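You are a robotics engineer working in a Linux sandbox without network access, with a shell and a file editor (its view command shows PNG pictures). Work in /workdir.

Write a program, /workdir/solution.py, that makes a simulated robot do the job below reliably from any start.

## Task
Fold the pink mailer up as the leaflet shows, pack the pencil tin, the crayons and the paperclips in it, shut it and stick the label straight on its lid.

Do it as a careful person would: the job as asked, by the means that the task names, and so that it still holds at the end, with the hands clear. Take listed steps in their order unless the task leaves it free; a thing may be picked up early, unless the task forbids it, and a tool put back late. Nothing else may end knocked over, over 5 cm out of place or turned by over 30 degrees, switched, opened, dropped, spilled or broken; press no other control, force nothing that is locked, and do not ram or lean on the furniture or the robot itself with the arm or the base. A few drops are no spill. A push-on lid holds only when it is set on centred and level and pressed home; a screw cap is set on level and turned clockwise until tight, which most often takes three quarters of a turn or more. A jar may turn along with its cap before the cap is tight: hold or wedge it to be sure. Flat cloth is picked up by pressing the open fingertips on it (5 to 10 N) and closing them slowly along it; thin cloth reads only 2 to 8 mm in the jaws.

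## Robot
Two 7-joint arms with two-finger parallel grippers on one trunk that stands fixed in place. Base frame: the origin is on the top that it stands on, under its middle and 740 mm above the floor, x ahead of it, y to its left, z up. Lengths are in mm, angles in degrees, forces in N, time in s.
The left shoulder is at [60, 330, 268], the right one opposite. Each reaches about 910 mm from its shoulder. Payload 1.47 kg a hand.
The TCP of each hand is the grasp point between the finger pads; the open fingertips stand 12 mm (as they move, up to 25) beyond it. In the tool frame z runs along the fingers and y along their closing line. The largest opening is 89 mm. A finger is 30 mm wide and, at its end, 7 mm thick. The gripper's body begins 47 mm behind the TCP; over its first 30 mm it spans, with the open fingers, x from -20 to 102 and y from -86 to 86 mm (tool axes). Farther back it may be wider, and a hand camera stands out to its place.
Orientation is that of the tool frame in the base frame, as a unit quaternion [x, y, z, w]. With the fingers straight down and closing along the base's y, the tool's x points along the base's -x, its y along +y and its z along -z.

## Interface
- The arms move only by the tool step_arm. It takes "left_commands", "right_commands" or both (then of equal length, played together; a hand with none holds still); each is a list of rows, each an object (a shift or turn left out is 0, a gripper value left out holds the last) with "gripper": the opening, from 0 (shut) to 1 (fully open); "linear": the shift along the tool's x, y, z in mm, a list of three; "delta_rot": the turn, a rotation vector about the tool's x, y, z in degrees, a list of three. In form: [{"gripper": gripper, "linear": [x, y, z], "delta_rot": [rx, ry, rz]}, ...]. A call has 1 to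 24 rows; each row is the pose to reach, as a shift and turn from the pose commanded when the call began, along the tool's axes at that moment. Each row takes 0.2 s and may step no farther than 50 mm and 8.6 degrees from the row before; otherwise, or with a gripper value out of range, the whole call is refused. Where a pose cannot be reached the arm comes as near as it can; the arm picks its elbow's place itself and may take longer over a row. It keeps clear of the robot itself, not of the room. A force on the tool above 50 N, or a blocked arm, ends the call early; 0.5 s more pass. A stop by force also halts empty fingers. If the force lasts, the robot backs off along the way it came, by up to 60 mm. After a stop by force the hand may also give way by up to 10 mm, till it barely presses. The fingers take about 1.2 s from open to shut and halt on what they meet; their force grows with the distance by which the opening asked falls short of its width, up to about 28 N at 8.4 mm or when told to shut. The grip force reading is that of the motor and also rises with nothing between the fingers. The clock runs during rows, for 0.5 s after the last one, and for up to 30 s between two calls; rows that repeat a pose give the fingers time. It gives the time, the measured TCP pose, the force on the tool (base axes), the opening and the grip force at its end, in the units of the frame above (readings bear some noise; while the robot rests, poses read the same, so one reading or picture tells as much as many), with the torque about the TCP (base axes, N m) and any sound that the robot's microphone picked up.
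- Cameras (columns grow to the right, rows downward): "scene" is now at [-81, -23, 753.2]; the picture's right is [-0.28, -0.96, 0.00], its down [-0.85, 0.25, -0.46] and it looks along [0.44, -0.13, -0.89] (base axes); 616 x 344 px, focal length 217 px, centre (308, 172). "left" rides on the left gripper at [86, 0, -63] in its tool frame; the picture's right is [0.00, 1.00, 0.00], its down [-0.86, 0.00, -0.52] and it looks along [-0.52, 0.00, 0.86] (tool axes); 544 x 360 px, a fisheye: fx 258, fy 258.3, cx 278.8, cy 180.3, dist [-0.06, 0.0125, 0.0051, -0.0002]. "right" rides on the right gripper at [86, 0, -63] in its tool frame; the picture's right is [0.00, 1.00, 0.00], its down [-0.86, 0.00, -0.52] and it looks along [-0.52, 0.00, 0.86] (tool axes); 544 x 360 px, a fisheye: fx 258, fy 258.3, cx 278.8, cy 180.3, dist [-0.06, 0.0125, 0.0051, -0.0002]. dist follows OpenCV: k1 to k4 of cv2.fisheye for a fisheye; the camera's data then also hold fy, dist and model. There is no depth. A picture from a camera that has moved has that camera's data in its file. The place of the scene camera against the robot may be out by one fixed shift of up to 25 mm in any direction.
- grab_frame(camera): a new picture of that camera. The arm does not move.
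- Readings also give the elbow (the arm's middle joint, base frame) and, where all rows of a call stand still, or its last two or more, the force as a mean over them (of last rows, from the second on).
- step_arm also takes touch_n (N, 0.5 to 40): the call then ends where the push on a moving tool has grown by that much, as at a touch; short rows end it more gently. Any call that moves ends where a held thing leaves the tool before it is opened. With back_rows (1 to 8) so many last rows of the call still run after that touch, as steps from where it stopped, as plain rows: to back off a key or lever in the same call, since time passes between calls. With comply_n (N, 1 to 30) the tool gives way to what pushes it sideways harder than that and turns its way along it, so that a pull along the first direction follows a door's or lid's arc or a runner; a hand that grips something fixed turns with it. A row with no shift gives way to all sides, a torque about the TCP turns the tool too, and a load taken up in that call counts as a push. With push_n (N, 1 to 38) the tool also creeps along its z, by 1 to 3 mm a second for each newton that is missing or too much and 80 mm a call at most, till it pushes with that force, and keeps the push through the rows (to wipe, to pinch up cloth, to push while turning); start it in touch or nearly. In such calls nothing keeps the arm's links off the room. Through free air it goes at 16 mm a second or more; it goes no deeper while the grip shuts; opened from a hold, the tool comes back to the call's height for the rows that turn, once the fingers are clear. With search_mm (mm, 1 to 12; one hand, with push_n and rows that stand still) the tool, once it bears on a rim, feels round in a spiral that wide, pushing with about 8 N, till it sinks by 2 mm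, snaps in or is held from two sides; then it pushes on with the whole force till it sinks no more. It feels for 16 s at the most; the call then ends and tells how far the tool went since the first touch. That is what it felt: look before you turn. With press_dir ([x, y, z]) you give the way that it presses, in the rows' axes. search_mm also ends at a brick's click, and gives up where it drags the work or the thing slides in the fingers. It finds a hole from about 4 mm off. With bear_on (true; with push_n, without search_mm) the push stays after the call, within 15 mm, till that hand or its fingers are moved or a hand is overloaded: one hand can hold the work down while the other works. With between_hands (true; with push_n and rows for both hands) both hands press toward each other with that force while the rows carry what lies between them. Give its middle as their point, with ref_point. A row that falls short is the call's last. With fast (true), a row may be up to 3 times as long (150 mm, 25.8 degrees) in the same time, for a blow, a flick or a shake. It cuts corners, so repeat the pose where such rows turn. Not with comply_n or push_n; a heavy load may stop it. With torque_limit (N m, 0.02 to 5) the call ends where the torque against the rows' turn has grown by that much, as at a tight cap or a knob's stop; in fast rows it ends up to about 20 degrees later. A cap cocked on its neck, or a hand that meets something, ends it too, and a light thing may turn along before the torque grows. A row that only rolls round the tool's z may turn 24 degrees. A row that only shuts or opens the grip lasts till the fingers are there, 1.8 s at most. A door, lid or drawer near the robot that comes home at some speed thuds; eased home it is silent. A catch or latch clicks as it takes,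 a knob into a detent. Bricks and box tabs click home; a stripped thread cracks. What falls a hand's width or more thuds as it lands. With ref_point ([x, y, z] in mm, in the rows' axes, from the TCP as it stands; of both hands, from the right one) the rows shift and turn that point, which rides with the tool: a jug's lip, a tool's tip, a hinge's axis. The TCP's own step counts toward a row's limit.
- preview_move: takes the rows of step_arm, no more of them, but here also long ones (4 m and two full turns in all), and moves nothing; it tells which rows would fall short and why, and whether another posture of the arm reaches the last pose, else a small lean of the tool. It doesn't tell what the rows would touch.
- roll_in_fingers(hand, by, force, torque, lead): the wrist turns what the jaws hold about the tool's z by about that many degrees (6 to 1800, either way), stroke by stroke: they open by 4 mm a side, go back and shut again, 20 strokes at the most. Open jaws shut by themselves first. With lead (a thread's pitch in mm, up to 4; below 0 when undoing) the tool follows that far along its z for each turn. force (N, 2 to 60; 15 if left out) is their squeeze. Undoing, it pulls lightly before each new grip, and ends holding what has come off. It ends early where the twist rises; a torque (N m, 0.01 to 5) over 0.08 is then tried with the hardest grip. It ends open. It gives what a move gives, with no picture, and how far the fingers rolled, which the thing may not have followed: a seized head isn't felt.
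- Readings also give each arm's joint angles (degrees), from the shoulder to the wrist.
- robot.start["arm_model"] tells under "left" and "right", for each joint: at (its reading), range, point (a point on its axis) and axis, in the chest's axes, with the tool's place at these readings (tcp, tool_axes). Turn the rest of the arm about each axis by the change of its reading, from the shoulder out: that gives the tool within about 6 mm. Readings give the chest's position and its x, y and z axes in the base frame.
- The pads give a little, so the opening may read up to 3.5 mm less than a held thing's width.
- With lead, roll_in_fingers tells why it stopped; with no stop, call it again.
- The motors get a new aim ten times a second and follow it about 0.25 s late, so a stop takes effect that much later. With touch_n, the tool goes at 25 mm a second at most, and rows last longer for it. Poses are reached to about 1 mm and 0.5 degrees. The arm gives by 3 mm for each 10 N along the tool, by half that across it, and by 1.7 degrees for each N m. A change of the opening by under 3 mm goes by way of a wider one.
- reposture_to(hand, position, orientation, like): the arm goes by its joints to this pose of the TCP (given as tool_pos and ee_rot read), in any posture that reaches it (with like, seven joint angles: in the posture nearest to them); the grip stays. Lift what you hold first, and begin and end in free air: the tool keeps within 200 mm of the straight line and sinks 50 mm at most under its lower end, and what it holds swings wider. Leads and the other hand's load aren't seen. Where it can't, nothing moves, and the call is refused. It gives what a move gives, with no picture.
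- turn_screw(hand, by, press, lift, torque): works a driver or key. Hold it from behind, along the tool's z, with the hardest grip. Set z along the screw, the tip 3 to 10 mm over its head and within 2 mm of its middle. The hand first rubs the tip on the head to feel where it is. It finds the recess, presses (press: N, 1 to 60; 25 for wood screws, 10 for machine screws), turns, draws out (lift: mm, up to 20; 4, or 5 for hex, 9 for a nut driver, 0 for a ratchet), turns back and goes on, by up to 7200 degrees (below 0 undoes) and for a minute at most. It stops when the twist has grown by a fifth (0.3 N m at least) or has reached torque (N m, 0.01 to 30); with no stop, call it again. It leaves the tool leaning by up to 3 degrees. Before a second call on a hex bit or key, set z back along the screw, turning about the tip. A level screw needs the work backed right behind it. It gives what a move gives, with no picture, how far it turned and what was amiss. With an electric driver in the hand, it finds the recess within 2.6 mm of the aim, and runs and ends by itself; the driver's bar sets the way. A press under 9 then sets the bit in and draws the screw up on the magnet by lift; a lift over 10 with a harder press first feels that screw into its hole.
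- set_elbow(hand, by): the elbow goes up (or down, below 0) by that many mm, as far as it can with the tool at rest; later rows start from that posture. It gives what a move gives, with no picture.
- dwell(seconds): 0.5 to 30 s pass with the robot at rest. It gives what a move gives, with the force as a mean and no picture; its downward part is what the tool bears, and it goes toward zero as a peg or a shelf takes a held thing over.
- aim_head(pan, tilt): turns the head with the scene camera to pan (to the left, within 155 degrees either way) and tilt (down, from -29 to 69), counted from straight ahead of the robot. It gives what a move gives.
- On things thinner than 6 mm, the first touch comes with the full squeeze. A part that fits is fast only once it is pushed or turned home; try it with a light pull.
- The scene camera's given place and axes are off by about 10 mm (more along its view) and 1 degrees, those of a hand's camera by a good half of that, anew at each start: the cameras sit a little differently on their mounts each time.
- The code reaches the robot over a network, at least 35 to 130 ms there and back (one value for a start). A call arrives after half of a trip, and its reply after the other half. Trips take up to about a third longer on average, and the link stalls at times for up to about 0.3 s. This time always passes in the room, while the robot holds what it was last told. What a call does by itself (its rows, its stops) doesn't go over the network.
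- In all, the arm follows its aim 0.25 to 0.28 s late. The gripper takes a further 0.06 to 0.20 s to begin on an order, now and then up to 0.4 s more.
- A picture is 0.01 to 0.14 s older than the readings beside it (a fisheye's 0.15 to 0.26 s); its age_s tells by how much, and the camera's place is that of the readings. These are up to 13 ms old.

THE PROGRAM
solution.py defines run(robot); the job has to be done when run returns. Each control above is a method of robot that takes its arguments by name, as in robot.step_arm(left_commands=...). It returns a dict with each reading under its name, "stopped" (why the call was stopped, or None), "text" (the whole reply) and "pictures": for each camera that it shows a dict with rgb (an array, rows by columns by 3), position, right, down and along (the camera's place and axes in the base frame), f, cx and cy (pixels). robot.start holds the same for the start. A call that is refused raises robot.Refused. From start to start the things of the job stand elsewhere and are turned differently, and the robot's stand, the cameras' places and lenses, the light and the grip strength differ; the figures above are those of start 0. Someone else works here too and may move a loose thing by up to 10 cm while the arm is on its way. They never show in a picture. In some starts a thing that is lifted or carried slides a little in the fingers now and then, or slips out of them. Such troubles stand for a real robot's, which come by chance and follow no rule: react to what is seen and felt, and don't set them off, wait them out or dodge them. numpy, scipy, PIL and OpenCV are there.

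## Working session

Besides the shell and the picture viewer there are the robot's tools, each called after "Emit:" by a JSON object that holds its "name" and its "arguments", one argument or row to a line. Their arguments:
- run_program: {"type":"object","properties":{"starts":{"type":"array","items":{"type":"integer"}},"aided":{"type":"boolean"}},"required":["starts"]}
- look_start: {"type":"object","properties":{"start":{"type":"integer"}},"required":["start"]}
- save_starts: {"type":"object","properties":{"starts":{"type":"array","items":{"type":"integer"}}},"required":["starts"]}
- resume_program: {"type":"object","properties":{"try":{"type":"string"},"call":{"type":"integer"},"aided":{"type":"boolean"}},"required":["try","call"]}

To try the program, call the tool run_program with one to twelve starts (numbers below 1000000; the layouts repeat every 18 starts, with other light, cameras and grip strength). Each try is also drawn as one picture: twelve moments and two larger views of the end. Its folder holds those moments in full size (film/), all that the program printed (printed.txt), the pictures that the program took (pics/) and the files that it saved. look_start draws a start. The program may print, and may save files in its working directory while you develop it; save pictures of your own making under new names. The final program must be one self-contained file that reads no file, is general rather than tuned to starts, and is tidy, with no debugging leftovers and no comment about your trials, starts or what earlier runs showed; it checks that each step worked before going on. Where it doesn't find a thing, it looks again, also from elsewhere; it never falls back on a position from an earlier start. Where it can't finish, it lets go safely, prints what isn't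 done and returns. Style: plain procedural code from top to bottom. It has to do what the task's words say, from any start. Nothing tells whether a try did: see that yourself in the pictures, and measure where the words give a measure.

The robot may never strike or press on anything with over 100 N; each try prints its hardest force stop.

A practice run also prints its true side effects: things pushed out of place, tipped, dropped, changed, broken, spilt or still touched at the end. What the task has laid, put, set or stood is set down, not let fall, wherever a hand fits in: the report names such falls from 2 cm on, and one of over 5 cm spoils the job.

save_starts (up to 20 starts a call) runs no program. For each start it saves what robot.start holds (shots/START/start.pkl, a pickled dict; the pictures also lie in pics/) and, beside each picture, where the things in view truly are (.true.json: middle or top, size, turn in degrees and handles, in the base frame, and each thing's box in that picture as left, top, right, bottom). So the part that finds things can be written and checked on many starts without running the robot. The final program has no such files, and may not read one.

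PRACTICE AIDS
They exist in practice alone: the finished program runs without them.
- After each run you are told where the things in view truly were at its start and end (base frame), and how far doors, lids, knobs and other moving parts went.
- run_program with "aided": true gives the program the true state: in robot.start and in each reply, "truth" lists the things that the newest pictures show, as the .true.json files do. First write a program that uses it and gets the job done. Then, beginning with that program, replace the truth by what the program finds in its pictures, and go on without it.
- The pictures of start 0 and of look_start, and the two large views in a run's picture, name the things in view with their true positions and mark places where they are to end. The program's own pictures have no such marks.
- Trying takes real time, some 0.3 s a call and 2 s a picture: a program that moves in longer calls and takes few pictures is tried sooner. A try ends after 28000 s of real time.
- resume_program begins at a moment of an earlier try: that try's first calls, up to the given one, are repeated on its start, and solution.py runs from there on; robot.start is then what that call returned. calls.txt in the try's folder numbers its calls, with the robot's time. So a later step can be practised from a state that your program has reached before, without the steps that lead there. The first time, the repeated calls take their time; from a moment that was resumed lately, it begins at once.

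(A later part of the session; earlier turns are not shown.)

```bash
cd /workdir && cat dev/core.py
```

```text
"""Fold the pink mailer, pack it, shut it and label it.

Lengths are in mm, angles in degrees, forces in N. Poses are 4 x 4 matrices.
The mailer's own frame has its origin on the table under the middle of its floor,
u along its length, v toward its lid and z up.
"""
from types import SimpleNamespace

import cv2
import numpy as np
from scipy.ndimage import label as label_patches, map_coordinates
from scipy.optimize import least_squares
from scipy.spatial import ConvexHull
from scipy.spatial.transform import Rotation

HANDS = ('left', 'right')
OTHER = {'left': 'right', 'right': 'left'}
OPEN = 89.0
U, V, UP = np.eye(3)

st = SimpleNamespace()


class Failed(Exception):
    """A step did not work, and the job cannot go on."""


# ---------------------------------------------------------------- geometry

def sin(degrees):
    return np.sin(np.radians(degrees))


def cos(degrees):
    return np.cos(np.radians(degrees))


def unit(vector):
    vector = np.asarray(vector, float)
    return vector / np.linalg.norm(vector)


def heading(vector):
    return np.degrees(np.arctan2(vector[1], vector[0]))


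def wrap(angle, period=360):
    return (angle + period / 2) % period - period / 2


def pose(place=(0, 0, 0), axes=np.eye(3)):
    result = np.eye(4)
    result[:3, :3] = axes
    result[:3, 3] = place
    return result


def spin(vector):
    """Axes turned by a rotation vector."""
    return Rotation.from_rotvec(vector, degrees=True).as_matrix()


def spin_of(axes):
    return Rotation.from_matrix(axes).as_rotvec(degrees=True)


def turn_about(point, vector):
    axes = spin(vector)
    return pose(np.asarray(point, float) - axes @ point, axes)


def flat_pose(x, y, yaw, z=0.0):
    return pose((x, y, z), spin(UP * yaw))


def carry(frame, points):
    return np.asarray(points, float) @ frame[:3, :3].T + frame[:3, 3]


def tool_axes(along, camera):
    """Axes of a hand whose fingers point along one way, with its camera toward another."""
    z = unit(along)
    x = unit(camera - z * np.dot(camera, z))
    return np.column_stack([x, np.cross(z, x), z])


def tip_reach(opening):
    """How far the fingertips stand beyond the TCP: the fingers swing on links 55 mm long."""
    return np.sqrt(55 ** 2 - (opening / 2 - 9) ** 2) - 30


def tips_at(point, axes, opening=0.0, finger=None):
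    """The hand's pose and opening that put the middle of the fingertips at a point.

    With finger (a direction), the inner edge of the fingertip on that side goes there instead.
    """
    side = 0 if finger is None else np.sign(np.dot(finger, axes[:, 1]))
    return pose(point - axes @ [0, side * opening / 2, tip_reach(opening)], axes), opening


# ---------------------------------------------------------------- the arms' postures

def forward(hand, joints):
    """Tool places, tool axes, joint places and joint axes for an array of postures."""
    model = st.model[hand]
    axes = np.tile(np.eye(3), (len(joints), 1, 1))
    shift = np.tile(st.chest, (len(joints), 1))
    points, directions = [], []
    for i, (point, axis) in enumerate(zip(np.array(model['point']), map(unit, model['axis']))):
        points.append(axes @ point + shift)
        directions.append(axes @ axis)
        cross = np.cross(np.eye(3), axis)
        angle = (joints[:, i] - model['at'][i])[:, None, None]
        axes = axes @ (np.eye(3) + sin(angle) * cross + (1 - cos(angle)) * (cross @ cross))
        shift = points[-1] - axes @ point
    return (axes @ model['tcp'] + shift, axes @ np.transpose(model['tool_axes']),
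            np.stack(points, 1), np.stack(directions, 1))


def inverse(hand, target, seeds, rounds):
    """The postures near the seeds that reach a pose, and by how much each one misses it."""
    low, high = np.transpose(st.model[hand]['range'])
    joints = np.array(seeds, float)
    for _ in range(rounds):
        place, axes, points, directions = forward(hand, joints)
        twist = np.radians(spin_of(target[:3, :3] @ axes.transpose(0, 2, 1)))
        error = np.hstack([(target[:3, 3] - place) / 300, twist])
        rates = np.concatenate([np.cross(directions, place[:, None] - points) / 300, directions], 2)
        gram = rates.transpose(0, 2, 1) @ rates + 1e-3 * np.eye(6)
        step = np.degrees(rates @ np.linalg.solve(gram, error[..., None]))[..., 0]
        step /= np.maximum(1, abs(step).max(1, keepdims=True) / 20)
        joints = np.clip(joints + step, low + 3, high - 3)
    return joints, 300 * np.linalg.norm(error, axis=1)


def arm_balls(hand, joints):
    """Balls that fill an arm from its shoulder to its wrist: middles for each posture, and radii."""
    _, axes, points, directions = forward(hand, joints)
    shoulder, upper, elbow, wrist, flange = (points[:, i] for i in (1, 2, 3, 4, 6))
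    fore = directions[:, 4] * np.sign(np.sum(directions[:, 4] * (wrist - elbow), 1, keepdims=True))
    balls = [(shoulder + (upper - shoulder) * part, 65) for part in (0.35, 0.7)] + [(elbow, 70)]
    balls += [(wrist - fore * back, 50) for back in (240, 160, 80, 0)]
    balls += [(flange - axes[:, :, 2] * back, 48) for back in (95, 35)]
    return np.stack([ball[0] for ball in balls], 1), np.array([ball[1] for ball in balls])


def hand_balls(frames, opening):
    """Balls that fill a gripper with its camera and fingers: middles for each pose, and radii."""
    half, tip = opening / 2, tip_reach(min(opening, OPEN))
    balls = np.array([(0, 0, -120, 54), (90, 0, -80, 25)] + [
        (x, side * y, z, radius) for side in (1, -1) for x, y, z, radius in (
            (0, 18, -75, 38), (0, 30 + 0.8 * half, -55, 20), (0, half + 12, tip - 46, 19),
            (7, half + 6, tip - 24, 13), (-7, half + 6, tip - 24, 13), (8, half + 3, tip - 7, 9), (-8, half + 3, tip - 7, 9))])
    return np.array([carry(frame, balls[:, :3]) for frame in frames]), balls[:, 3]


def limb_balls(hand, joints):
    """Both of these together, for the gripper's present opening."""
    arm = arm_balls(hand, joints)
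    gripper = hand_balls([pose(*stop) for stop in zip(*forward(hand, joints)[:2])], width(hand))
    return np.concatenate([arm[0], gripper[0]], 1), np.concatenate([arm[1], gripper[1]])


def block_distance(points, block):
    """Distance of points from a block, given as its pose, half sizes and the radius that rounds it."""
    frame, half, radius = block
    beyond = abs((points - frame[:3, 3]) @ frame[:3, :3]) - half
    return np.linalg.norm(np.maximum(beyond, 0), axis=-1) + np.minimum(beyond.max(-1), 0) - radius


def robot_blocks():
    """The fixed parts of the robot: the arms' columns, and the camera's mast with its foot and head."""
    blocks = [(pose(st.chest * [1, 1, 0.5] + st.model[hand]['point'][0]), (0, 0, 134), 70) for hand in HANDS]
    return blocks + [(pose((-25, 0, 400)), (0, 0, 400), 24), (pose((-10, 0, 40)), (0, 0, 55), 55),
                     (pose((-60, 0, 750)), (0, 0, 0), 90)]


def room(balls, blocks, other=None):
    """For each set of balls, its least distance from some blocks and from the other arm."""
    middles, radii = balls
    gaps = np.min([block_distance(middles, block) for block in blocks], axis=0)
    if other:
        others, sizes = limb_balls(other, posture(other)[None])
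        gaps = np.minimum(gaps, (np.linalg.norm(middles[:, :, None] - others[0], axis=-1) - sizes).min(-1))
    return (gaps - radii).min(1)


def arm_room(hand, joints):
    """For each posture, the arm's least distance from the table, from what stands on it and from the rest of the robot."""
    middles, radii = arm_balls(hand, joints)
    table = pose(-100 * UP), (1000, 1000, 90), 0
    blocks = [table, *robot_blocks(), *st.blocks.values(), *mailer_blocks()]
    return room((middles[:, 2:], radii[2:]), blocks, OTHER[hand])


def hand_room(path, blocks):
    return min(room(hand_balls([target], opening), blocks)[0] for target, opening in path)


def rate_postures(hand, path, inertia=0.04):
    """Postures for the first pose of a path, best first, each with the least margin that it keeps along the path."""
    first = path[0][0]
    model = st.model[hand]
    low, high = np.transpose(model['range'])
    swing = model['axis'][0][2] * heading(first[:3, 3] - 247 * first[:3, 2] - model['point'][0])
    joints = np.array([[swing - elbow, -10, elbow, 125, roll, bend, twist]
                       for elbow in (0, -35, 35, -70, 70)
                       for roll, bend in ((0, 60), (-80, 50), (80, 50), (-80, -40), (80, -40), (0, -30))
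                       for twist in (-110, 0, 110)] + [posture(hand)])
    starts, margin = None, np.inf
    for target, _ in path:
        before = joints
        joints, miss = inverse(hand, target, joints, 30 if starts is None else 12)
        if starts is None:
            starts = before = joints
        margin = np.minimum.reduce([
            np.broadcast_to(margin, miss.shape), 60 - 30 * miss, 130 - abs(joints - before).max(1),
            2 * np.minimum(joints - low, high - joints).min(1) - 6, 2 * abs(joints[:, 5]) + 5,
            arm_room(hand, joints) + 15])
    margin = np.minimum(margin, 45) - (starts[:, 5] < 0) * np.interp(abs(starts[:, 4]), (60, 120), (8, 20))
    cost = (0.15 * abs(starts[:, 2]) + 0.2 * np.maximum(abs(starts[:, 1]) - 40, 0)
            + inertia * abs(starts - posture(hand)).max(1) - margin)
    order = np.argsort(cost)
    return starts[order], margin[order]


# ---------------------------------------------------------------- moving

def note(reply):
    """Keep the readings of a reply. A stop sets both hands' aims back to where they are."""
    st.reading = reply
    st.clicks += reply.get('heard', '').count('click')
    if reply['stopped']:
        st.aim = {hand: tool_pose(hand) for hand in HANDS}
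    return reply


def tool_pose(hand):
    return pose(st.reading[hand + '_tool_pos'], Rotation.from_quat(st.reading[hand + '_ee_rot']).as_matrix())


def posture(hand):
    return np.array(st.reading[hand + '_joint angles'])


def width(hand):
    return st.reading[hand + '_width']


def force(hand):
    return np.array(st.reading.get(hand + '_mean force', st.reading[hand + '_contact_force']))


def move(hand, path, step=40.0, rest=0, **options):
    """Take a hand along a path of (pose, opening) in steps of at most so many mm; tell whether it stopped early.

    The last pose is held for rest more rows, which gives a mean force.
    """
    st.bearing.pop(hand, None)
    rows, last = [], st.aim[hand]
    for target, opening in path:
        shift = target[:3, 3] - last[:3, 3]
        twist = spin_of(last[:3, :3].T @ target[:3, :3])
        count = int(max(np.linalg.norm(shift) / step, np.linalg.norm(twist) / 8)) + 1
        rows += [(pose(last[:3, 3] + shift * part, last[:3, :3] @ spin(twist * part)), opening)
                 for part in np.arange(1, count + 1) / count]
        last = target
    rows += rows[-1:] * rest
    while rows:
        count = len(rows) if len(rows) <= 24 else min(24, len(rows) - rest - 1)
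        origin = np.linalg.inv(st.aim[hand])
        commands = [{'linear': (origin @ target)[:3, 3].tolist(),
                     'delta_rot': spin_of((origin @ target)[:3, :3]).tolist(),
                     'gripper': float(np.clip(opening / OPEN, 0, 1))} for target, opening in rows[:count]]
        reply = note(st.robot.step_arm(**{hand + '_commands': commands}, **options))
        st.opening[hand] = rows[count - 1][1]
        if reply['stopped']:
            if force(OTHER[hand])[2] < st.bearing.get(OTHER[hand], -np.inf) / 2:
                bear_down(OTHER[hand], st.bearing[OTHER[hand]])
            if 'held thing' not in reply['stopped']:
                return True
            gaps = [np.linalg.norm((target - st.aim[hand])[:3] * [50, 50, 50, 1]) for target, _ in rows[:count]]
            count = int(np.argmin(gaps))
        elif any(key.startswith(hand + ' hand out of reach') for key in reply):
            st.aim[hand] = tool_pose(hand)
            return True
        else:
            st.aim[hand] = rows[count - 1][0]
        rows = rows[count:]
    return False


def settle(hand):
    """In free air, take the hand's measured pose for its aim if the two have come apart."""
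    gap = np.linalg.inv(st.aim[hand]) @ tool_pose(hand)
    if np.linalg.norm(gap[:3, 3]) > 1 or np.linalg.norm(spin_of(gap[:3, :3])) > 0.5:
        st.aim[hand] = tool_pose(hand)


def shift(hand, by, opening=None, **options):
    opening = st.opening[hand] if opening is None else opening
    return move(hand, [(pose(by) @ st.aim[hand], opening)], **options)


def grip(hand, opening):
    shift(hand, (0, 0, 0), opening)
    return width(hand)


def wait(seconds):
    note(st.robot.dwell(seconds=seconds))


def bear_down(hand, newtons):
    """Press straight down on what lies just under the fingertips, and keep pressing."""
    for _ in range(2):
        shift(hand, (0, 0, 0), rest=7, push_n=newtons, bear_on=True, comply_n=2, press_dir=(-st.aim[hand][2, :3]).tolist())
        if force(hand)[2] > 0.6 * newtons:
            st.bearing[hand] = newtons
            return
    raise Failed(f'the {hand} hand found nothing to press on')


def reposture(hand, joints, target=None, halvings=2):
    """Go by the joints to a posture, by halves where the tool would swing wide; tell whether the arm got there."""
    track = np.linspace(posture(hand), joints, 13)
    places, axes = forward(hand, track)[:2]
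    swing = np.linalg.norm(places - np.linspace(places[0], places[-1], 13), axis=1).max()
    sink = places[[0, -1], 2].min() - places[:, 2].min()
    if halvings and (swing > 160 or sink > 35):
        return reposture(hand, track[6], None, halvings - 1) and reposture(hand, joints, target, halvings - 1)
    if target is None:
        target = pose(places[-1], axes[-1])
    try:
        reply = note(st.robot.reposture_to(
            hand=hand, position=target[:3, 3].tolist(), like=joints.tolist(),
            orientation=Rotation.from_matrix(target[:3, :3]).as_quat().tolist()))
    except st.robot.Refused:
        way = [pose(*stop) for stop in zip(places[1:-1], axes[1:-1])] + [target]
        return not move(hand, [(stop, st.opening[hand]) for stop in way])
    if not reply['stopped']:
        st.aim[hand] = target
        settle(hand)
    return not reply['stopped']


def routes(hand, goal, load):
    """Ways from the arm's posture to another, as the postures passed on the way, the best one first.

    A load, given by its radius, is kept low and over the table.
    """
    now = posture(hand)

    def raised(joints, by, ahead=0):
        place, axes = forward(hand, joints[None])[:2]
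        return inverse(hand, pose(place[0] + (ahead, 0, by), axes[0]), joints[None], 12)[0][0]

    def upright(joints):
        return np.array([joints[0] + joints[2], -20, 0, 105, joints[4] / 2, 80, joints[6]])

    ways = [[]] + [[raised((now + goal) / 2, *by)] for by in ((80, 0), (180, 0), (0, 70), (0, -70), (60, -130))]
    ways += [[raised(now, up), raised(goal, down)] for up, down in ((100, 100), (60, 200), (200, 60), (220, 220))]
    ways += [[upright((now + goal) / 2)], [raised(now, 150), upright((now + goal) / 2), raised(goal, 150)]]
    costs = []
    for way in ways:
        stops = [now, *way, goal]
        track = np.vstack([np.linspace(a, b, 16) for a, b in zip(stops, stops[1:])])
        places, axes = forward(hand, track)[:2]
        blocks = [*robot_blocks(), *st.blocks.values(), *mailer_blocks()]
        gaps = np.minimum.reduce([
            arm_room(hand, track), room(hand_balls(map(pose, places, axes), width(hand)), blocks, OTHER[hand]),
            room(((places + axes[:, :, 2] * 20)[:, None], load), blocks, OTHER[hand]), places[:, 2] - load - 20])
        from_ends = [gaps[end] + 0.5 * abs(track - track[end]).max(1) for end in (0, -1)]
        lack = np.minimum(np.minimum(*from_ends), 35) - gaps
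        hazard = max(40 - table_room(places).min(), 0) / 3 + places[:, 2].max() / 15 if load > 20 else 0
        costs.append(max(lack.max(), 5) + 2 * len(way) + hazard)
    return [ways[i] for i in np.argsort(costs)]


def travel(hand, path, load=20.0):
    """Bring a hand through free air to the start of a path, in a posture that suits the whole path."""
    target, opening = path[0]
    if abs(opening - st.opening[hand]) > 1:
        grip(hand, opening)
    if len(path) == 1 and np.allclose(target[:3] * [30, 30, 30, 1], st.aim[hand][:3] * [30, 30, 30, 1], atol=4):
        return
    postures, margins = rate_postures(hand, path, load / 500)
    if margins[0] < -25:
        raise Failed(f'the {hand} hand cannot reach its work')
    for attempt in range(6):
        way = routes(hand, postures[0], load)[attempt]
        if all(reposture(hand, joints) for joints in way) and reposture(hand, postures[0], target):
            return
    raise Failed(f'the {hand} arm found no way to its work')


def park(hand, swing=6):
    """Bring a hand, shut, high in front of its own shoulder, where its camera sees that half of the table."""
    shoulder = np.array(st.model[hand]['point'][0])
    outward = spin(UP * swing * np.sign(shoulder[1])) @ U
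    travel(hand, [(pose(shoulder + 340 * (outward + UP), tool_axes(-UP, outward)), 0)])
```

```bash
cd /workdir && sed -n 1,520p dev/job.py
```

```text
# ---------------------------------------------------------------- finding things

def look(*cameras):
    wait(0.5)
    return [take_picture(camera) for camera in cameras]


def survey(swing=6):
    for hand in sorted(HANDS, key=lambda hand: -abs(tool_pose(hand)[1, 3])):
        park(hand, swing)
    return look('scene', *HANDS)


def spot(name, views, calibrate=False):
    """Look for the flat mailer, the label on its feeder or one of the goods in some pictures; tell whether it is there."""
    turns, reaches = (0,), (8, 5, 3)
    if name == 'mailer':
        shape, reaches = {'pink': mailer_faces({})}, (16, 10, 6, 4, 3)
        guesses = search(views, [('pink', shape['pink'], 1)], 2, 8, 1)
    elif name == 'label':
        shape, turns = FEEDER, (0, 90, 180, 270)
        rim = [slab(-59, 59, 52, 91), slab(-59, -52, -25, 52), slab(52, 59, -25, 52)]
        guesses = search(views, [('white', shape['white'], 0.4), ('dark', rim, 0.6)], 75, 5, 6)
    else:
        colour, size = GOODS[name]
        shape = {colour: cuboid(*size)}
        guesses = search(views, [(colour, shape[colour][:1], 1)], size[2], 5, 3)
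    for guess in guesses:
        fits = [fit_outline(views, lying(shape), guess + (0, 0, turn), (40, 40, 20), reaches, calibrate) for turn in turns]
        numbers, share = max(fits, key=lambda fit: fit[1])
        if share > 0.45:
            break
    else:
        return False
    if name == 'mailer':
        st.mailer = flat_pose(*numbers)
    else:
        corners = np.vstack(sum(shape.values(), []))
        st.places[name] = flat_pose(*numbers)
        st.blocks[name] = st.places[name] @ pose((corners.max(0) + corners.min(0)) / 2), np.ptp(corners, axis=0) / 2, 0
    return True


def find(name, views, calibrate=False):
    """Find a thing in these pictures, or else in new ones from other places."""
    swings = [55, -25, 6]
    while not spot(name, views, calibrate):
        if not swings:
            raise Failed(f'the {name} could not be found')
        views = survey(swings.pop(0))


def look_over_table():
    """Find the table and all things. The flat mailer, seen from all round, shows how the cameras really sit."""
    note(st.robot.aim_head(pan=0, tilt=65))
    views = survey()
    st.table = find_table(views)
    find('mailer', views, calibrate=True)
    middle = np.array([300, 0.6 * st.mailer[1, 3], 270])
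    for hand in HANDS:
        outward = (middle - st.model[hand]['point'][0]) * (1, 1, 0)
        for turn in (-115, 0, 115):
            travel(hand, [(pose(middle, tool_axes(-UP, spin(UP * turn) @ outward)), 0)])
            views += look(hand)
        park(hand)
    find('mailer', views, calibrate=True)
    st.table = find_table(views[:3])
    for name in (*GOODS, 'label'):
        find(name, views)


def see_mailer(side, *gauged):
    """Look at the half-made mailer from one end, and measure its place and its loose creases anew.

    The gauged creases are first sought over their whole range; the least of their angles is given.
    """
    hand, outward = hand_on(side), unit(side * U - 0.8 * V)
    loose = [name for name in st.folds if name not in st.locked]

    def model(numbers):
        return lying({'pink': mailer_faces({**st.folds, **dict(zip(loose, numbers[3:]))})})(numbers[:3])

    def covered(name, angle):
        faces = [carry(st.mailer, face) for face in mailer_faces({**folds, name: angle})]
        overlap = sum(np.sum(silhouette(view, faces) * (view.looks['pink'] - 0.35)) for view in views[:2])
        return overlap - 3 * abs(angle - st.folds[name])

    for lean, height, reach in ((20, 240, 12), (5, 310, 30)):
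        travel(hand, on_mailer(tips_at((side * 175, -85, height), leaning(outward, lean, outward))))
        views, folds = look(hand, 'scene', OTHER[hand]), dict(st.folds)
        for name in gauged:
            folds[name] = max(range(-28, 125, 4), key=lambda angle: covered(name, angle))
        guess = [*st.mailer[:2, 3], heading(st.mailer[:, 0])] + [folds[name] for name in loose]
        numbers, share = fit_outline(views, model, guess, [20, 20, 8] + [4] * len(loose), (reach, 8, 5, 3))
        if share > 0.55 - reach / 200:
            st.mailer = flat_pose(*numbers[:3])
            st.folds.update(zip(loose, numbers[3:]))
            return min([st.folds[name] for name in gauged], default=None)
    raise Failed('the mailer does not look as it should')


# ---------------------------------------------------------------- hand poses on the mailer

FRONT, BACK = np.array([0, -64, 1.5]), np.array([0, 64, 1.5])


def on_mailer(*path):
    return [(st.mailer @ target, opening) for target, opening in path]


def offset(waypoint, by):
    return pose(st.mailer[:3, :3] @ by) @ waypoint[0], waypoint[1]


def above(waypoint, height):
    return offset(waypoint, height * UP)


def leaning(toward, angle, camera):
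    """Axes of a hand that points down, with its wrist leaning toward one side."""
    return spin(np.cross(UP, unit(toward)) * angle) @ tool_axes(-UP, camera)


def hand_on(side):
    """The hand that works at the mailer's +u end (side 1) or its -u end (side -1)."""
    return 'left' if side * st.mailer[1, 0] > 0 else 'right'


def tip_height(hand):
    half = width(hand) / 2 + 7
    corners = [(x, y, tip_reach(min(width(hand), OPEN))) for x in (-15, 15) for y in (-half, half)]
    return carry(tool_pose(hand), corners)[:, 2].min()


def pushing(point, normal, axes):
    """The shut hand with its fingertips against a point of a panel that faces along normal."""
    x, y, z = normal @ axes
    clearance = 15 * abs(x) + max(half * abs(y) + back * z for half, back in ((7, 0), (13, 15), (13, 27)))
    return on_mailer(tips_at(point + normal * clearance, axes))[0]


def front_flap(side):
    return SimpleNamespace(frame=flat_pose(side * 30, -64, 0), length=75, camera=side)


def side_flap(side, v):
    return SimpleNamespace(frame=flat_pose(side * 183, v, side * 90), length=82 + 3 * (abs(v) > 8), camera=-side)


def on_edge(flap, angle, lean, opening=OPEN, depth=0.0, bite=0.0):
    """The open hand with the inside of one finger behind the free edge of a flap that stands at an angle.

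    The finger reaches past the edge by depth and aims into it by bite.
    """
    axes = leaning(-V, lean, flap.camera * U)
    point = carry(turn_about(1.5 * UP, -U * angle), (0, bite - flap.length, 0.7))
    return st.mailer @ flap.frame @ tips_at(point + depth * axes[:, 2], axes, opening, -V)[0], opening


def on_front_wall(u, lean=0.0, floor=0.0, wall=90.0):
    """The shut hand on the front wall, leaning toward the nearer end, for angles of the floor and the wall to the table."""
    end = np.sign(u) * U
    motion = pose(128 * np.array([0, 1 - cos(floor), sin(floor)])) @ turn_about(FRONT, U * (90 - wall))
    return st.mailer @ motion @ tips_at((u, -64, 46), leaning(end, lean, end), 3)[0], 0


def behind_lid(side, angle):
    """The open hand with one finger under the lid's wing, for an angle of the back wall."""
    over = np.interp(angle, (80, 105), (0, 1))
    axes = (spin(-U * np.interp(angle, (60, 90), (5, 0)))
            @ leaning(side * U, np.interp(angle, (25, 80), (5, 28)), side * U + 0.36 * over * V))
    depth = np.interp(angle, (25, 85), (35, 25))
    point = carry(turn_about(BACK, U * angle), (side * (126 - 22 * over), 251 - depth * over, 0.7))
    return on_mailer(tips_at(point + depth * (1 - over) * axes[:, 2], axes, OPEN, V))[0]


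def on_back(side, angle, radius):
    """The shut hand behind the back wall or the lid, so far from the back wall's crease."""
    along, normal = np.array([0, cos(angle), sin(angle)]), np.array([0, sin(angle), -cos(angle)])
    point = BACK + side * np.interp(radius, (66, 246), (25, 65)) * U + radius * along + 1.5 * normal
    return pushing(point, normal, leaning(V, np.interp(angle, (60, 125), (0, 8)), side * U))


def behind_ear(side, end, angle):
    """The shut hand outside an ear of the back wall (end 1) or the front wall (end -1)."""
    along, normal = np.array([(side * cos(angle), -end * sin(angle), 0), (side * sin(angle), end * cos(angle), 0)])
    turn, lean, height, radius = 0, 25, 34, 48
    if end > 0:
        turn, lean, height, radius = (np.interp(angle, (15, 75), ends) for ends in ((0, 48), (48, 35), (24, 28), (51, 48)))
    point = [side * 104.5, end * 72, height] + radius * along + 1.5 * normal
    return pushing(point, normal, spin(-side * turn * UP) @ leaning(side * U, lean, -V))


def under_side(side, radius, angle, lean=25, opening=60):
    """The open hand with its outer finger under a side flap, so far from the outer wall's crease."""
    point = np.array([side * (108 + radius * cos(angle)), 0, 1.5 + radius * sin(angle)])
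    return on_mailer(tips_at(point, leaning(side * U, lean, -V), opening, side * U))[0]


def astride_side(side, u, z, lean, opening):
    """The hand astride a side wall, with its outer fingertip at u and z."""
    axes = spin(U * min(lean, 6)) @ leaning(side * U, lean, -V)
    return on_mailer(tips_at((side * u, -12, z), axes, opening, side * U))[0]


def lid_frames(lid, tuck):
    """Frames on the lid's crease and on the tuck flap's: z runs along the panel, and y out of its outer face."""
    first = pose((0, 64, 76.5), spin(U * lid))
    return first, first @ pose(125 * UP, spin(U * tuck))


def on_tuck_flap(side, lid, tuck, opening, back=0):
    axes = leaning(side * U, 55, side * U)
    return st.mailer @ lid_frames(lid, tuck)[1] @ tips_at((side * 62, 0, 42) - back * axes[:, 2], axes, 3)[0], opening


def behind_wing(side, angle):
    along, normal = np.array([(side * cos(angle), -sin(angle), 0), (side * sin(angle), cos(angle), 0)])
    axes = spin(-side * np.interp(angle, (10, 150), (18, 58)) * UP) @ leaning(side * U, 72, -side * U)
    return pushing([side * 97, 64 - 10 * cos(angle), 146] + 48 * along + 1.5 * normal, normal, axes)


def over_lid(side, lid, radius, lean, opening):
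    """The hand astride the tuck flap's crease, with its rear fingertip on the lid."""
    point = carry(lid_frames(lid, 0)[0], (side * 20, 1.5, radius))
    return on_mailer(tips_at(point, leaning(-V, lean, side * U), opening, V))[0]


def tucking(side, lid, tuck, lean):
    """The same, with its front fingertip on the tuck flap."""
    first, second = lid_frames(lid, tuck)
    _, depth, radius = carry(np.linalg.inv(first) @ second, (0, 1.5, 45))
    opening = (1.5 - depth) / cos(lid - lean)
    return over_lid(side, lid, radius - opening * sin(lid - lean), lean, opening)


# ---------------------------------------------------------------- holding the mailer

def hold_down(hand, point, axes, newtons):
    down = pushing(np.array(point), UP, axes)
    travel(hand, [above(down, 130), down])
    move(hand, [above(down, 3)])
    bear_down(hand, newtons)


def hold_flap(side):
    """Press on a side flap that still lies flat, at a spot that has the table under it."""
    for v in (-8, 10, 28, 46):
        if table_room(carry(st.mailer, (side * 176, v, 0))) > 15:
            return hold_down(hand_on(side), (side * 176, v, 3), leaning(side * U, 28, -V), 30)
    raise Failed('the mailer hangs too far over the edge of the table')


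def let_up(hand, height=130):
    shift(hand, 25 * UP, step=12)
    settle(hand)
    shift(hand, (height - 25) * UP)


def step_aside(side):
    let_up(hand_on(side), 50)
    shift(hand_on(side), st.mailer[:3, :3] @ (side * 90, 0, 90))


def holds_card(hand):
    return 1.5 < width(hand) < 5.5


def take_front_wall(side, lean=4):
    """Pinch the front wall, which holds the mailer still for the other hand."""
    hand = hand_on(side)
    for _ in range(3):
        closing = [(offset(on_front_wall(side * 45, lean), -opening / 7 * V)[0], opening) for opening in (70, 55, 40, 25, 10, 0)]
        travel(hand, [above(closing[0], 100), closing[0]])
        if not move(hand, closing, rest=5) and holds_card(hand):
            st.folds['front'] = 89
            return
        leave_front_wall(side)
        see_mailer(side)
    raise Failed('the front wall could not be held')


def leave_front_wall(side):
    grip(hand_on(side), 40)
    let_up(hand_on(side), 110)


def overbend(hand, path, seconds):
    """Push a panel along a path and hold it there while its crease takes a set; give its force, in the mailer's axes."""
    move(hand, path)
    wait(seconds)
    return force(hand) @ st.mailer[:3, :3]


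# ---------------------------------------------------------------- the workplace

def table_edge():
    """How far ahead of the robot the table ends."""
    return 300 + table_room((300, 0))


def moved_to(place, path):
    return [(place @ np.linalg.inv(st.mailer) @ target, opening) for target, opening in path]


def creasing(side):
    return [on_front_wall(side * 30, 0, floor, wall) for floor, wall in ((0, 90), (72, 90), (0, 112))]


def slide_to(x, y, yaw, bend):
    """The mailer's poses on its way to a place; with a bend above 1 it goes sideways first, with one below 1 forward."""
    (x0, y0), yaw0 = st.mailer[:2, 3], heading(st.mailer[:, 0])
    return [flat_pose(x0 + (x - x0) * ahead, y0 + (y - y0) * aside, yaw0 + wrap(yaw - yaw0) * aside)
            for ahead, aside in np.linspace(0.1, 1, 10)[:, None] ** np.maximum((bend, 1 / bend), 1)]


def folding_work(side):
    """The hands' most cramped paths in folding, each with the end of the mailer whose hand takes it."""
    work = [(side, creasing(side)), (-side, [behind_lid(-side, angle) for angle in (24, 80, 138)]),
            (-side, [on_back(-side, 56, 246), on_back(-side, 156, 66)])]
    for end in (1, -1):
        work += [(end, [offset(behind_ear(end, 1, -44), (end * 50, 15, 10)), behind_ear(end, 1, 60), behind_ear(end, -1, 0)]),
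                 (end, [on_edge(side_flap(end, -34 * (end != side)), 0, 4, bite=-14), astride_side(end, 275, 60, 45, 64)])]
    return work


def space_needed(side):
    """In the mailer's frame: marks along the edges of the blank, and balls that fill the hands at their work."""
    rim = np.vstack([np.linspace(face, np.roll(face, 1, axis=0), 7).reshape(-1, 3) for face in mailer_faces({'front': 90})])
    balls = [hand_balls([target], opening) for _, path in folding_work(side) for target, opening in moved_to(pose(), path)]
    return rim + 7 * UP, np.vstack([ball[0][0] for ball in balls]), np.concatenate([ball[1] for ball in balls])


def swept(way, rim, middles, radii):
    """Balls for all the space that the blank takes on its way, and the hands at its end."""
    marks = np.vstack([carry(place, rim) for place in way])
    return np.vstack([marks, carry(way[-1], middles)])[None], np.append(np.zeros(len(marks)), radii)


def choose_workplace(side):
    """The way to a place where the mailer's front faces away from the robot, its lid has room to rise and both hands can work."""
    space = space_needed(side)
    lid = space[0][space[0][:, 1] > 139]
    posts = [(-10, 0)] + [st.model[hand]['point'][0][:2] for hand in HANDS]

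    def crowding(x, y, yaw, bend):
        goal, balls = flat_pose(x, y, yaw), swept(slide_to(x, y, yaw, bend), *space)
        gaps = np.linalg.norm(carry(goal, lid)[:, None, :2] - posts, axis=2).min(0)
        lacks = [min(5 * (15 - room(balls, [block])[0]), 12 if name in GOODS else 500) for name, block in st.blocks.items()]
        lacks += [3 * (60 - gaps[0]), 3 * (76 - gaps[1:].min()), 0.4 * (x + 46 - table_edge()), bend != 1,
                  3 * (20 - table_room(carry(goal, [(176, 46, 0), (-176, 46, 0)])).min())]
        return np.maximum(lacks, 0).sum() + 0.05 * abs(abs(y) - 175) + 0.3 * abs(yaw - 90) + 0.05 * abs(x - 380)

    farthest, best = min(table_edge() - 30, 396), (np.inf, None)
    places = [(farthest - back, np.sign(st.mailer[1, 3]) * y, yaw)
              for back in (0, 16, 36) for y in range(70, 261, 15) for yaw in range(75, 106, 5)]
    options = [min((crowding(*place, bend), place, bend) for bend in (1, 4, 0.25)) for place in places]
    for cost, place, bend in sorted(options)[:60]:
        for end, path in folding_work(side):
            if cost < best[0]:
                cost += max(22 - rate_postures(hand_on(end), moved_to(flat_pose(*place), path))[1][0], 0)
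        best = min(best, (cost, (*place, bend)), key=lambda option: option[0])
    return slide_to(*best[1])


def clear_workplace(side):
    """Choose the way to the workplace, and set aside the goods that the mailer or the hands would sweep along."""
    way = choose_workplace(side)
    balls = swept(way, *space_needed(side))
    for attempt in range(8):
        names = [name for name in GOODS if room(balls, [st.blocks[name]])[0] < 12]
        if not names:
            return way
        carry_over(names[0], attempt, balls)
        find('mailer', survey())
    raise Failed('no room could be made for folding')


# ---------------------------------------------------------------- folding

def feel_edge(hand, flap, newtons):
    """Skim the table with one fingertip till it pushes on a flap's edge; give the bite and the height aimed at."""
    lift = 3.0
    for bite, height in ((-11, 2), (-8, 1), (-5, 0)):
        move(hand, [above(on_edge(flap, 0, 4, bite=bite), lift)], rest=1)
        lift += height - tip_height(hand)
    for bite in np.linspace(-4, -2, 6):
        move(hand, [above(on_edge(flap, 0, 4, bite=bite), lift)], rest=3)
        if force(hand)[2] > 1.8 or tip_height(hand) < -2:
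            break
        lift -= 0.9
    push = 0
    while push < newtons - 1.5 and bite < 22 and force(hand)[2] < 15:
        bite += np.clip((newtons - push) / 1.3, 1, 5)
        move(hand, [above(on_edge(flap, 0, 4, bite=bite), lift)], step=2, rest=3)
        push = -force(hand) @ (st.mailer @ flap.frame)[:3, 1] - 0.4 * max(force(hand)[2], 0)
    return bite, lift + max(force(hand)[2], 0) / 3


def reach_flap(hand, flap, afterwards):
    travel(hand, [above(on_edge(flap, 0, 4, bite=-14), 110), on_edge(flap, 0, 4), on_edge(flap, 20, 25), *afterwards])


def prise(hand, flap, newtons):
    """Lift a flat flap by one fingertip that pushes on its edge, till its crease takes a set; tell whether it came."""
    move(hand, [above(on_edge(flap, 0, 4, bite=-14), height) for height in (50, 6)])
    bite, lift = feel_edge(hand, flap, newtons)
    arc = [above(on_edge(flap, angle, 4, bite=bite + newtons * angle / 250), lift) for angle in np.linspace(0, 47, 9)]
    move(hand, arc, rest=8)
    came = -force(hand) @ (st.mailer @ flap.frame)[:3, 1] > 1.3
    move(hand, [on_edge(flap, angle, 4, bite=bite) for angle in (40, 33, 26)] + [on_edge(flap, 23, 4, bite=-14)])
    return came


def raise_front_wall(side):
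    """One hand holds the floor; the other lifts the front wall, and ends pinching it upright.

    Gives the way to the workplace, for which the arm's posture has been chosen too.
    """
    hand, flap = hand_on(side), front_flap(side)
    for attempt in range(5):
        way = clear_workplace(side)
        before = st.mailer
        hold_down(OTHER[hand], (side * 15, 48, 3), leaning(-side * U, 28, -side * U), 30)
        reach_flap(hand, flap, [on_front_wall(side * 30), *moved_to(way[-1], creasing(side))])
        if spot('mailer', look(hand, 'scene')) and np.linalg.norm((st.mailer - before)[:3, 3]) < 12 \
                and prise(hand, flap, 12 + attempt):
            path = [on_edge(flap, 22, 15, 70, 0, -14), on_edge(flap, 20, 25, 60, 19, -14), on_edge(flap, 20, 25, 60, 19)]
            path += [on_edge(flap, angle, min(25, 90 - angle), min(60, 115 - angle), 18 + angle / 8) for angle in range(30, 91, 10)]
            move(hand, path + [on_front_wall(side * 30)], rest=5)
            if holds_card(hand):
                st.folds['front'] = 89
                step_aside(-side)
                return way
            grip(hand, 60)
        let_up(hand)
        let_up(OTHER[hand])
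        find('mailer', survey())
    raise Failed('the front wall could not be lifted')


def move_to_workplace(side, way):
    """Slide the mailer by its front wall."""
    path = [moved_to(place, [on_front_wall(side * 30)])[0] for place in way]
    st.mailer = way[-1]
    if move(hand_on(side), path, step=12, rest=2) or not holds_card(hand_on(side)):
        raise Failed('the mailer could not be moved into the clear')


def break_long_creases(side):
    """Lift the floor by the front wall while the back wall is held flat; then bend the front wall well past upright."""
    hand, helper = hand_on(side), hand_on(-side)
    hold_down(helper, (side * 15, 100, 3), leaning(-side * U, 28, -side * U), 22)
    overbend(hand, [on_front_wall(side * 30, floor=angle) for angle in np.linspace(7, 72, 10)], 3)
    move(hand, [on_front_wall(side * 30, floor=angle) for angle in (60, 50, 40, 34)])
    step_aside(-side)
    move(hand, [on_front_wall(side * 30, floor=angle) for angle in (25, 15, 7, 0)], rest=2)
    path = [on_front_wall(side * 30, wall=angle) for angle in np.linspace(90, 139, 8)]
    overbend(hand, path, 4)
    move(hand, path[::-1] + [on_front_wall(side * 30, wall=82)], rest=2)
    if not holds_card(hand):
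        raise Failed('the front wall slipped from the fingers')
    st.folds.update(front=80, back=28, lid=0)
    hold_down(helper, (-side * 70, 20, 3), leaning(-side * U, 20, -side * U), 10)
    leave_front_wall(side)
    hold_flap(side)
    let_up(helper)
    see_mailer(-side, 'back')


def raise_back_wall(side):
    """Swing the back wall up by a finger under the lid's wing."""
    hand = hand_on(side)
    for _ in range(3):
        path = [behind_lid(side, angle) for angle in np.linspace(np.clip(st.folds['back'] - 3, 14, 40), 138, 14)]
        clear = offset(path[0], 16 * V)
        travel(hand, [above(clear, 90), clear, *path[::3]])
        move(hand, [clear])
        move(hand, path[1:], rest=10)
        move(hand, path[:4:-1] + [offset(path[5], (side * 70, 0, 30))])
        st.folds['back'] = 68
        if see_mailer(side, 'back') > 52:
            return
    raise Failed('the back wall could not be raised')


def crease_back_wall(side):
    """Push the lid far over, then press on the back wall itself, so that it springs back to upright."""
    hand = hand_on(side)
    for _ in range(3):
        path = [on_back(side, angle, 246) for angle in np.linspace(st.folds['back'] - 14, 135, 10)]
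        path += [on_back(side, 134, 110), on_back(side, 130, 66), on_back(side, 140, 66)]
        travel(hand, [above(path[0], 100), *path[::3], on_back(side, 160, 66)])
        move(hand, path)
        for angle in range(145, 167, 3):
            move(hand, [on_back(side, angle, 66)], rest=5)
            if np.linalg.norm(force(hand)) > 36:
                break
        wait(4)
        move(hand, path[:1:-1] + [above(path[2], 70)])
        st.folds.update({'back': 91, 'front': 72, ('back ear', 1): -24, ('back ear', -1): -24})
        if see_mailer(side, 'back') > 86:
            return
    raise Failed('the back wall does not stay up')


def fold_ears(side):
    hand = hand_on(side)
    for _ in range(3):
        back, front = ([behind_ear(side, end, angle) for angle in np.linspace(first, 152, 14)] for end, first in ((1, -44), (-1, 0)))
        ways = ([offset(back[0], (side * out, 15, up)) for out, up in ((50, 110), (50, 10), (0, 0))],
                [offset(front[0], (0, -out, up)) for out, up in ((45, 85), (42, 20), (24, 0))])
        travel(hand, ways[0] + back[::4] + front[::4])
        pushes = []
        for name, end, way, path in zip(('back ear', 'front ear'), (1, -1), ways, (back, front)):
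            move(hand, way)
            pushes.append(-end * overbend(hand, path, 4)[1])
            move(hand, path[:6:-1] + [offset(path[7], (side * 15, 0, 80))])
```

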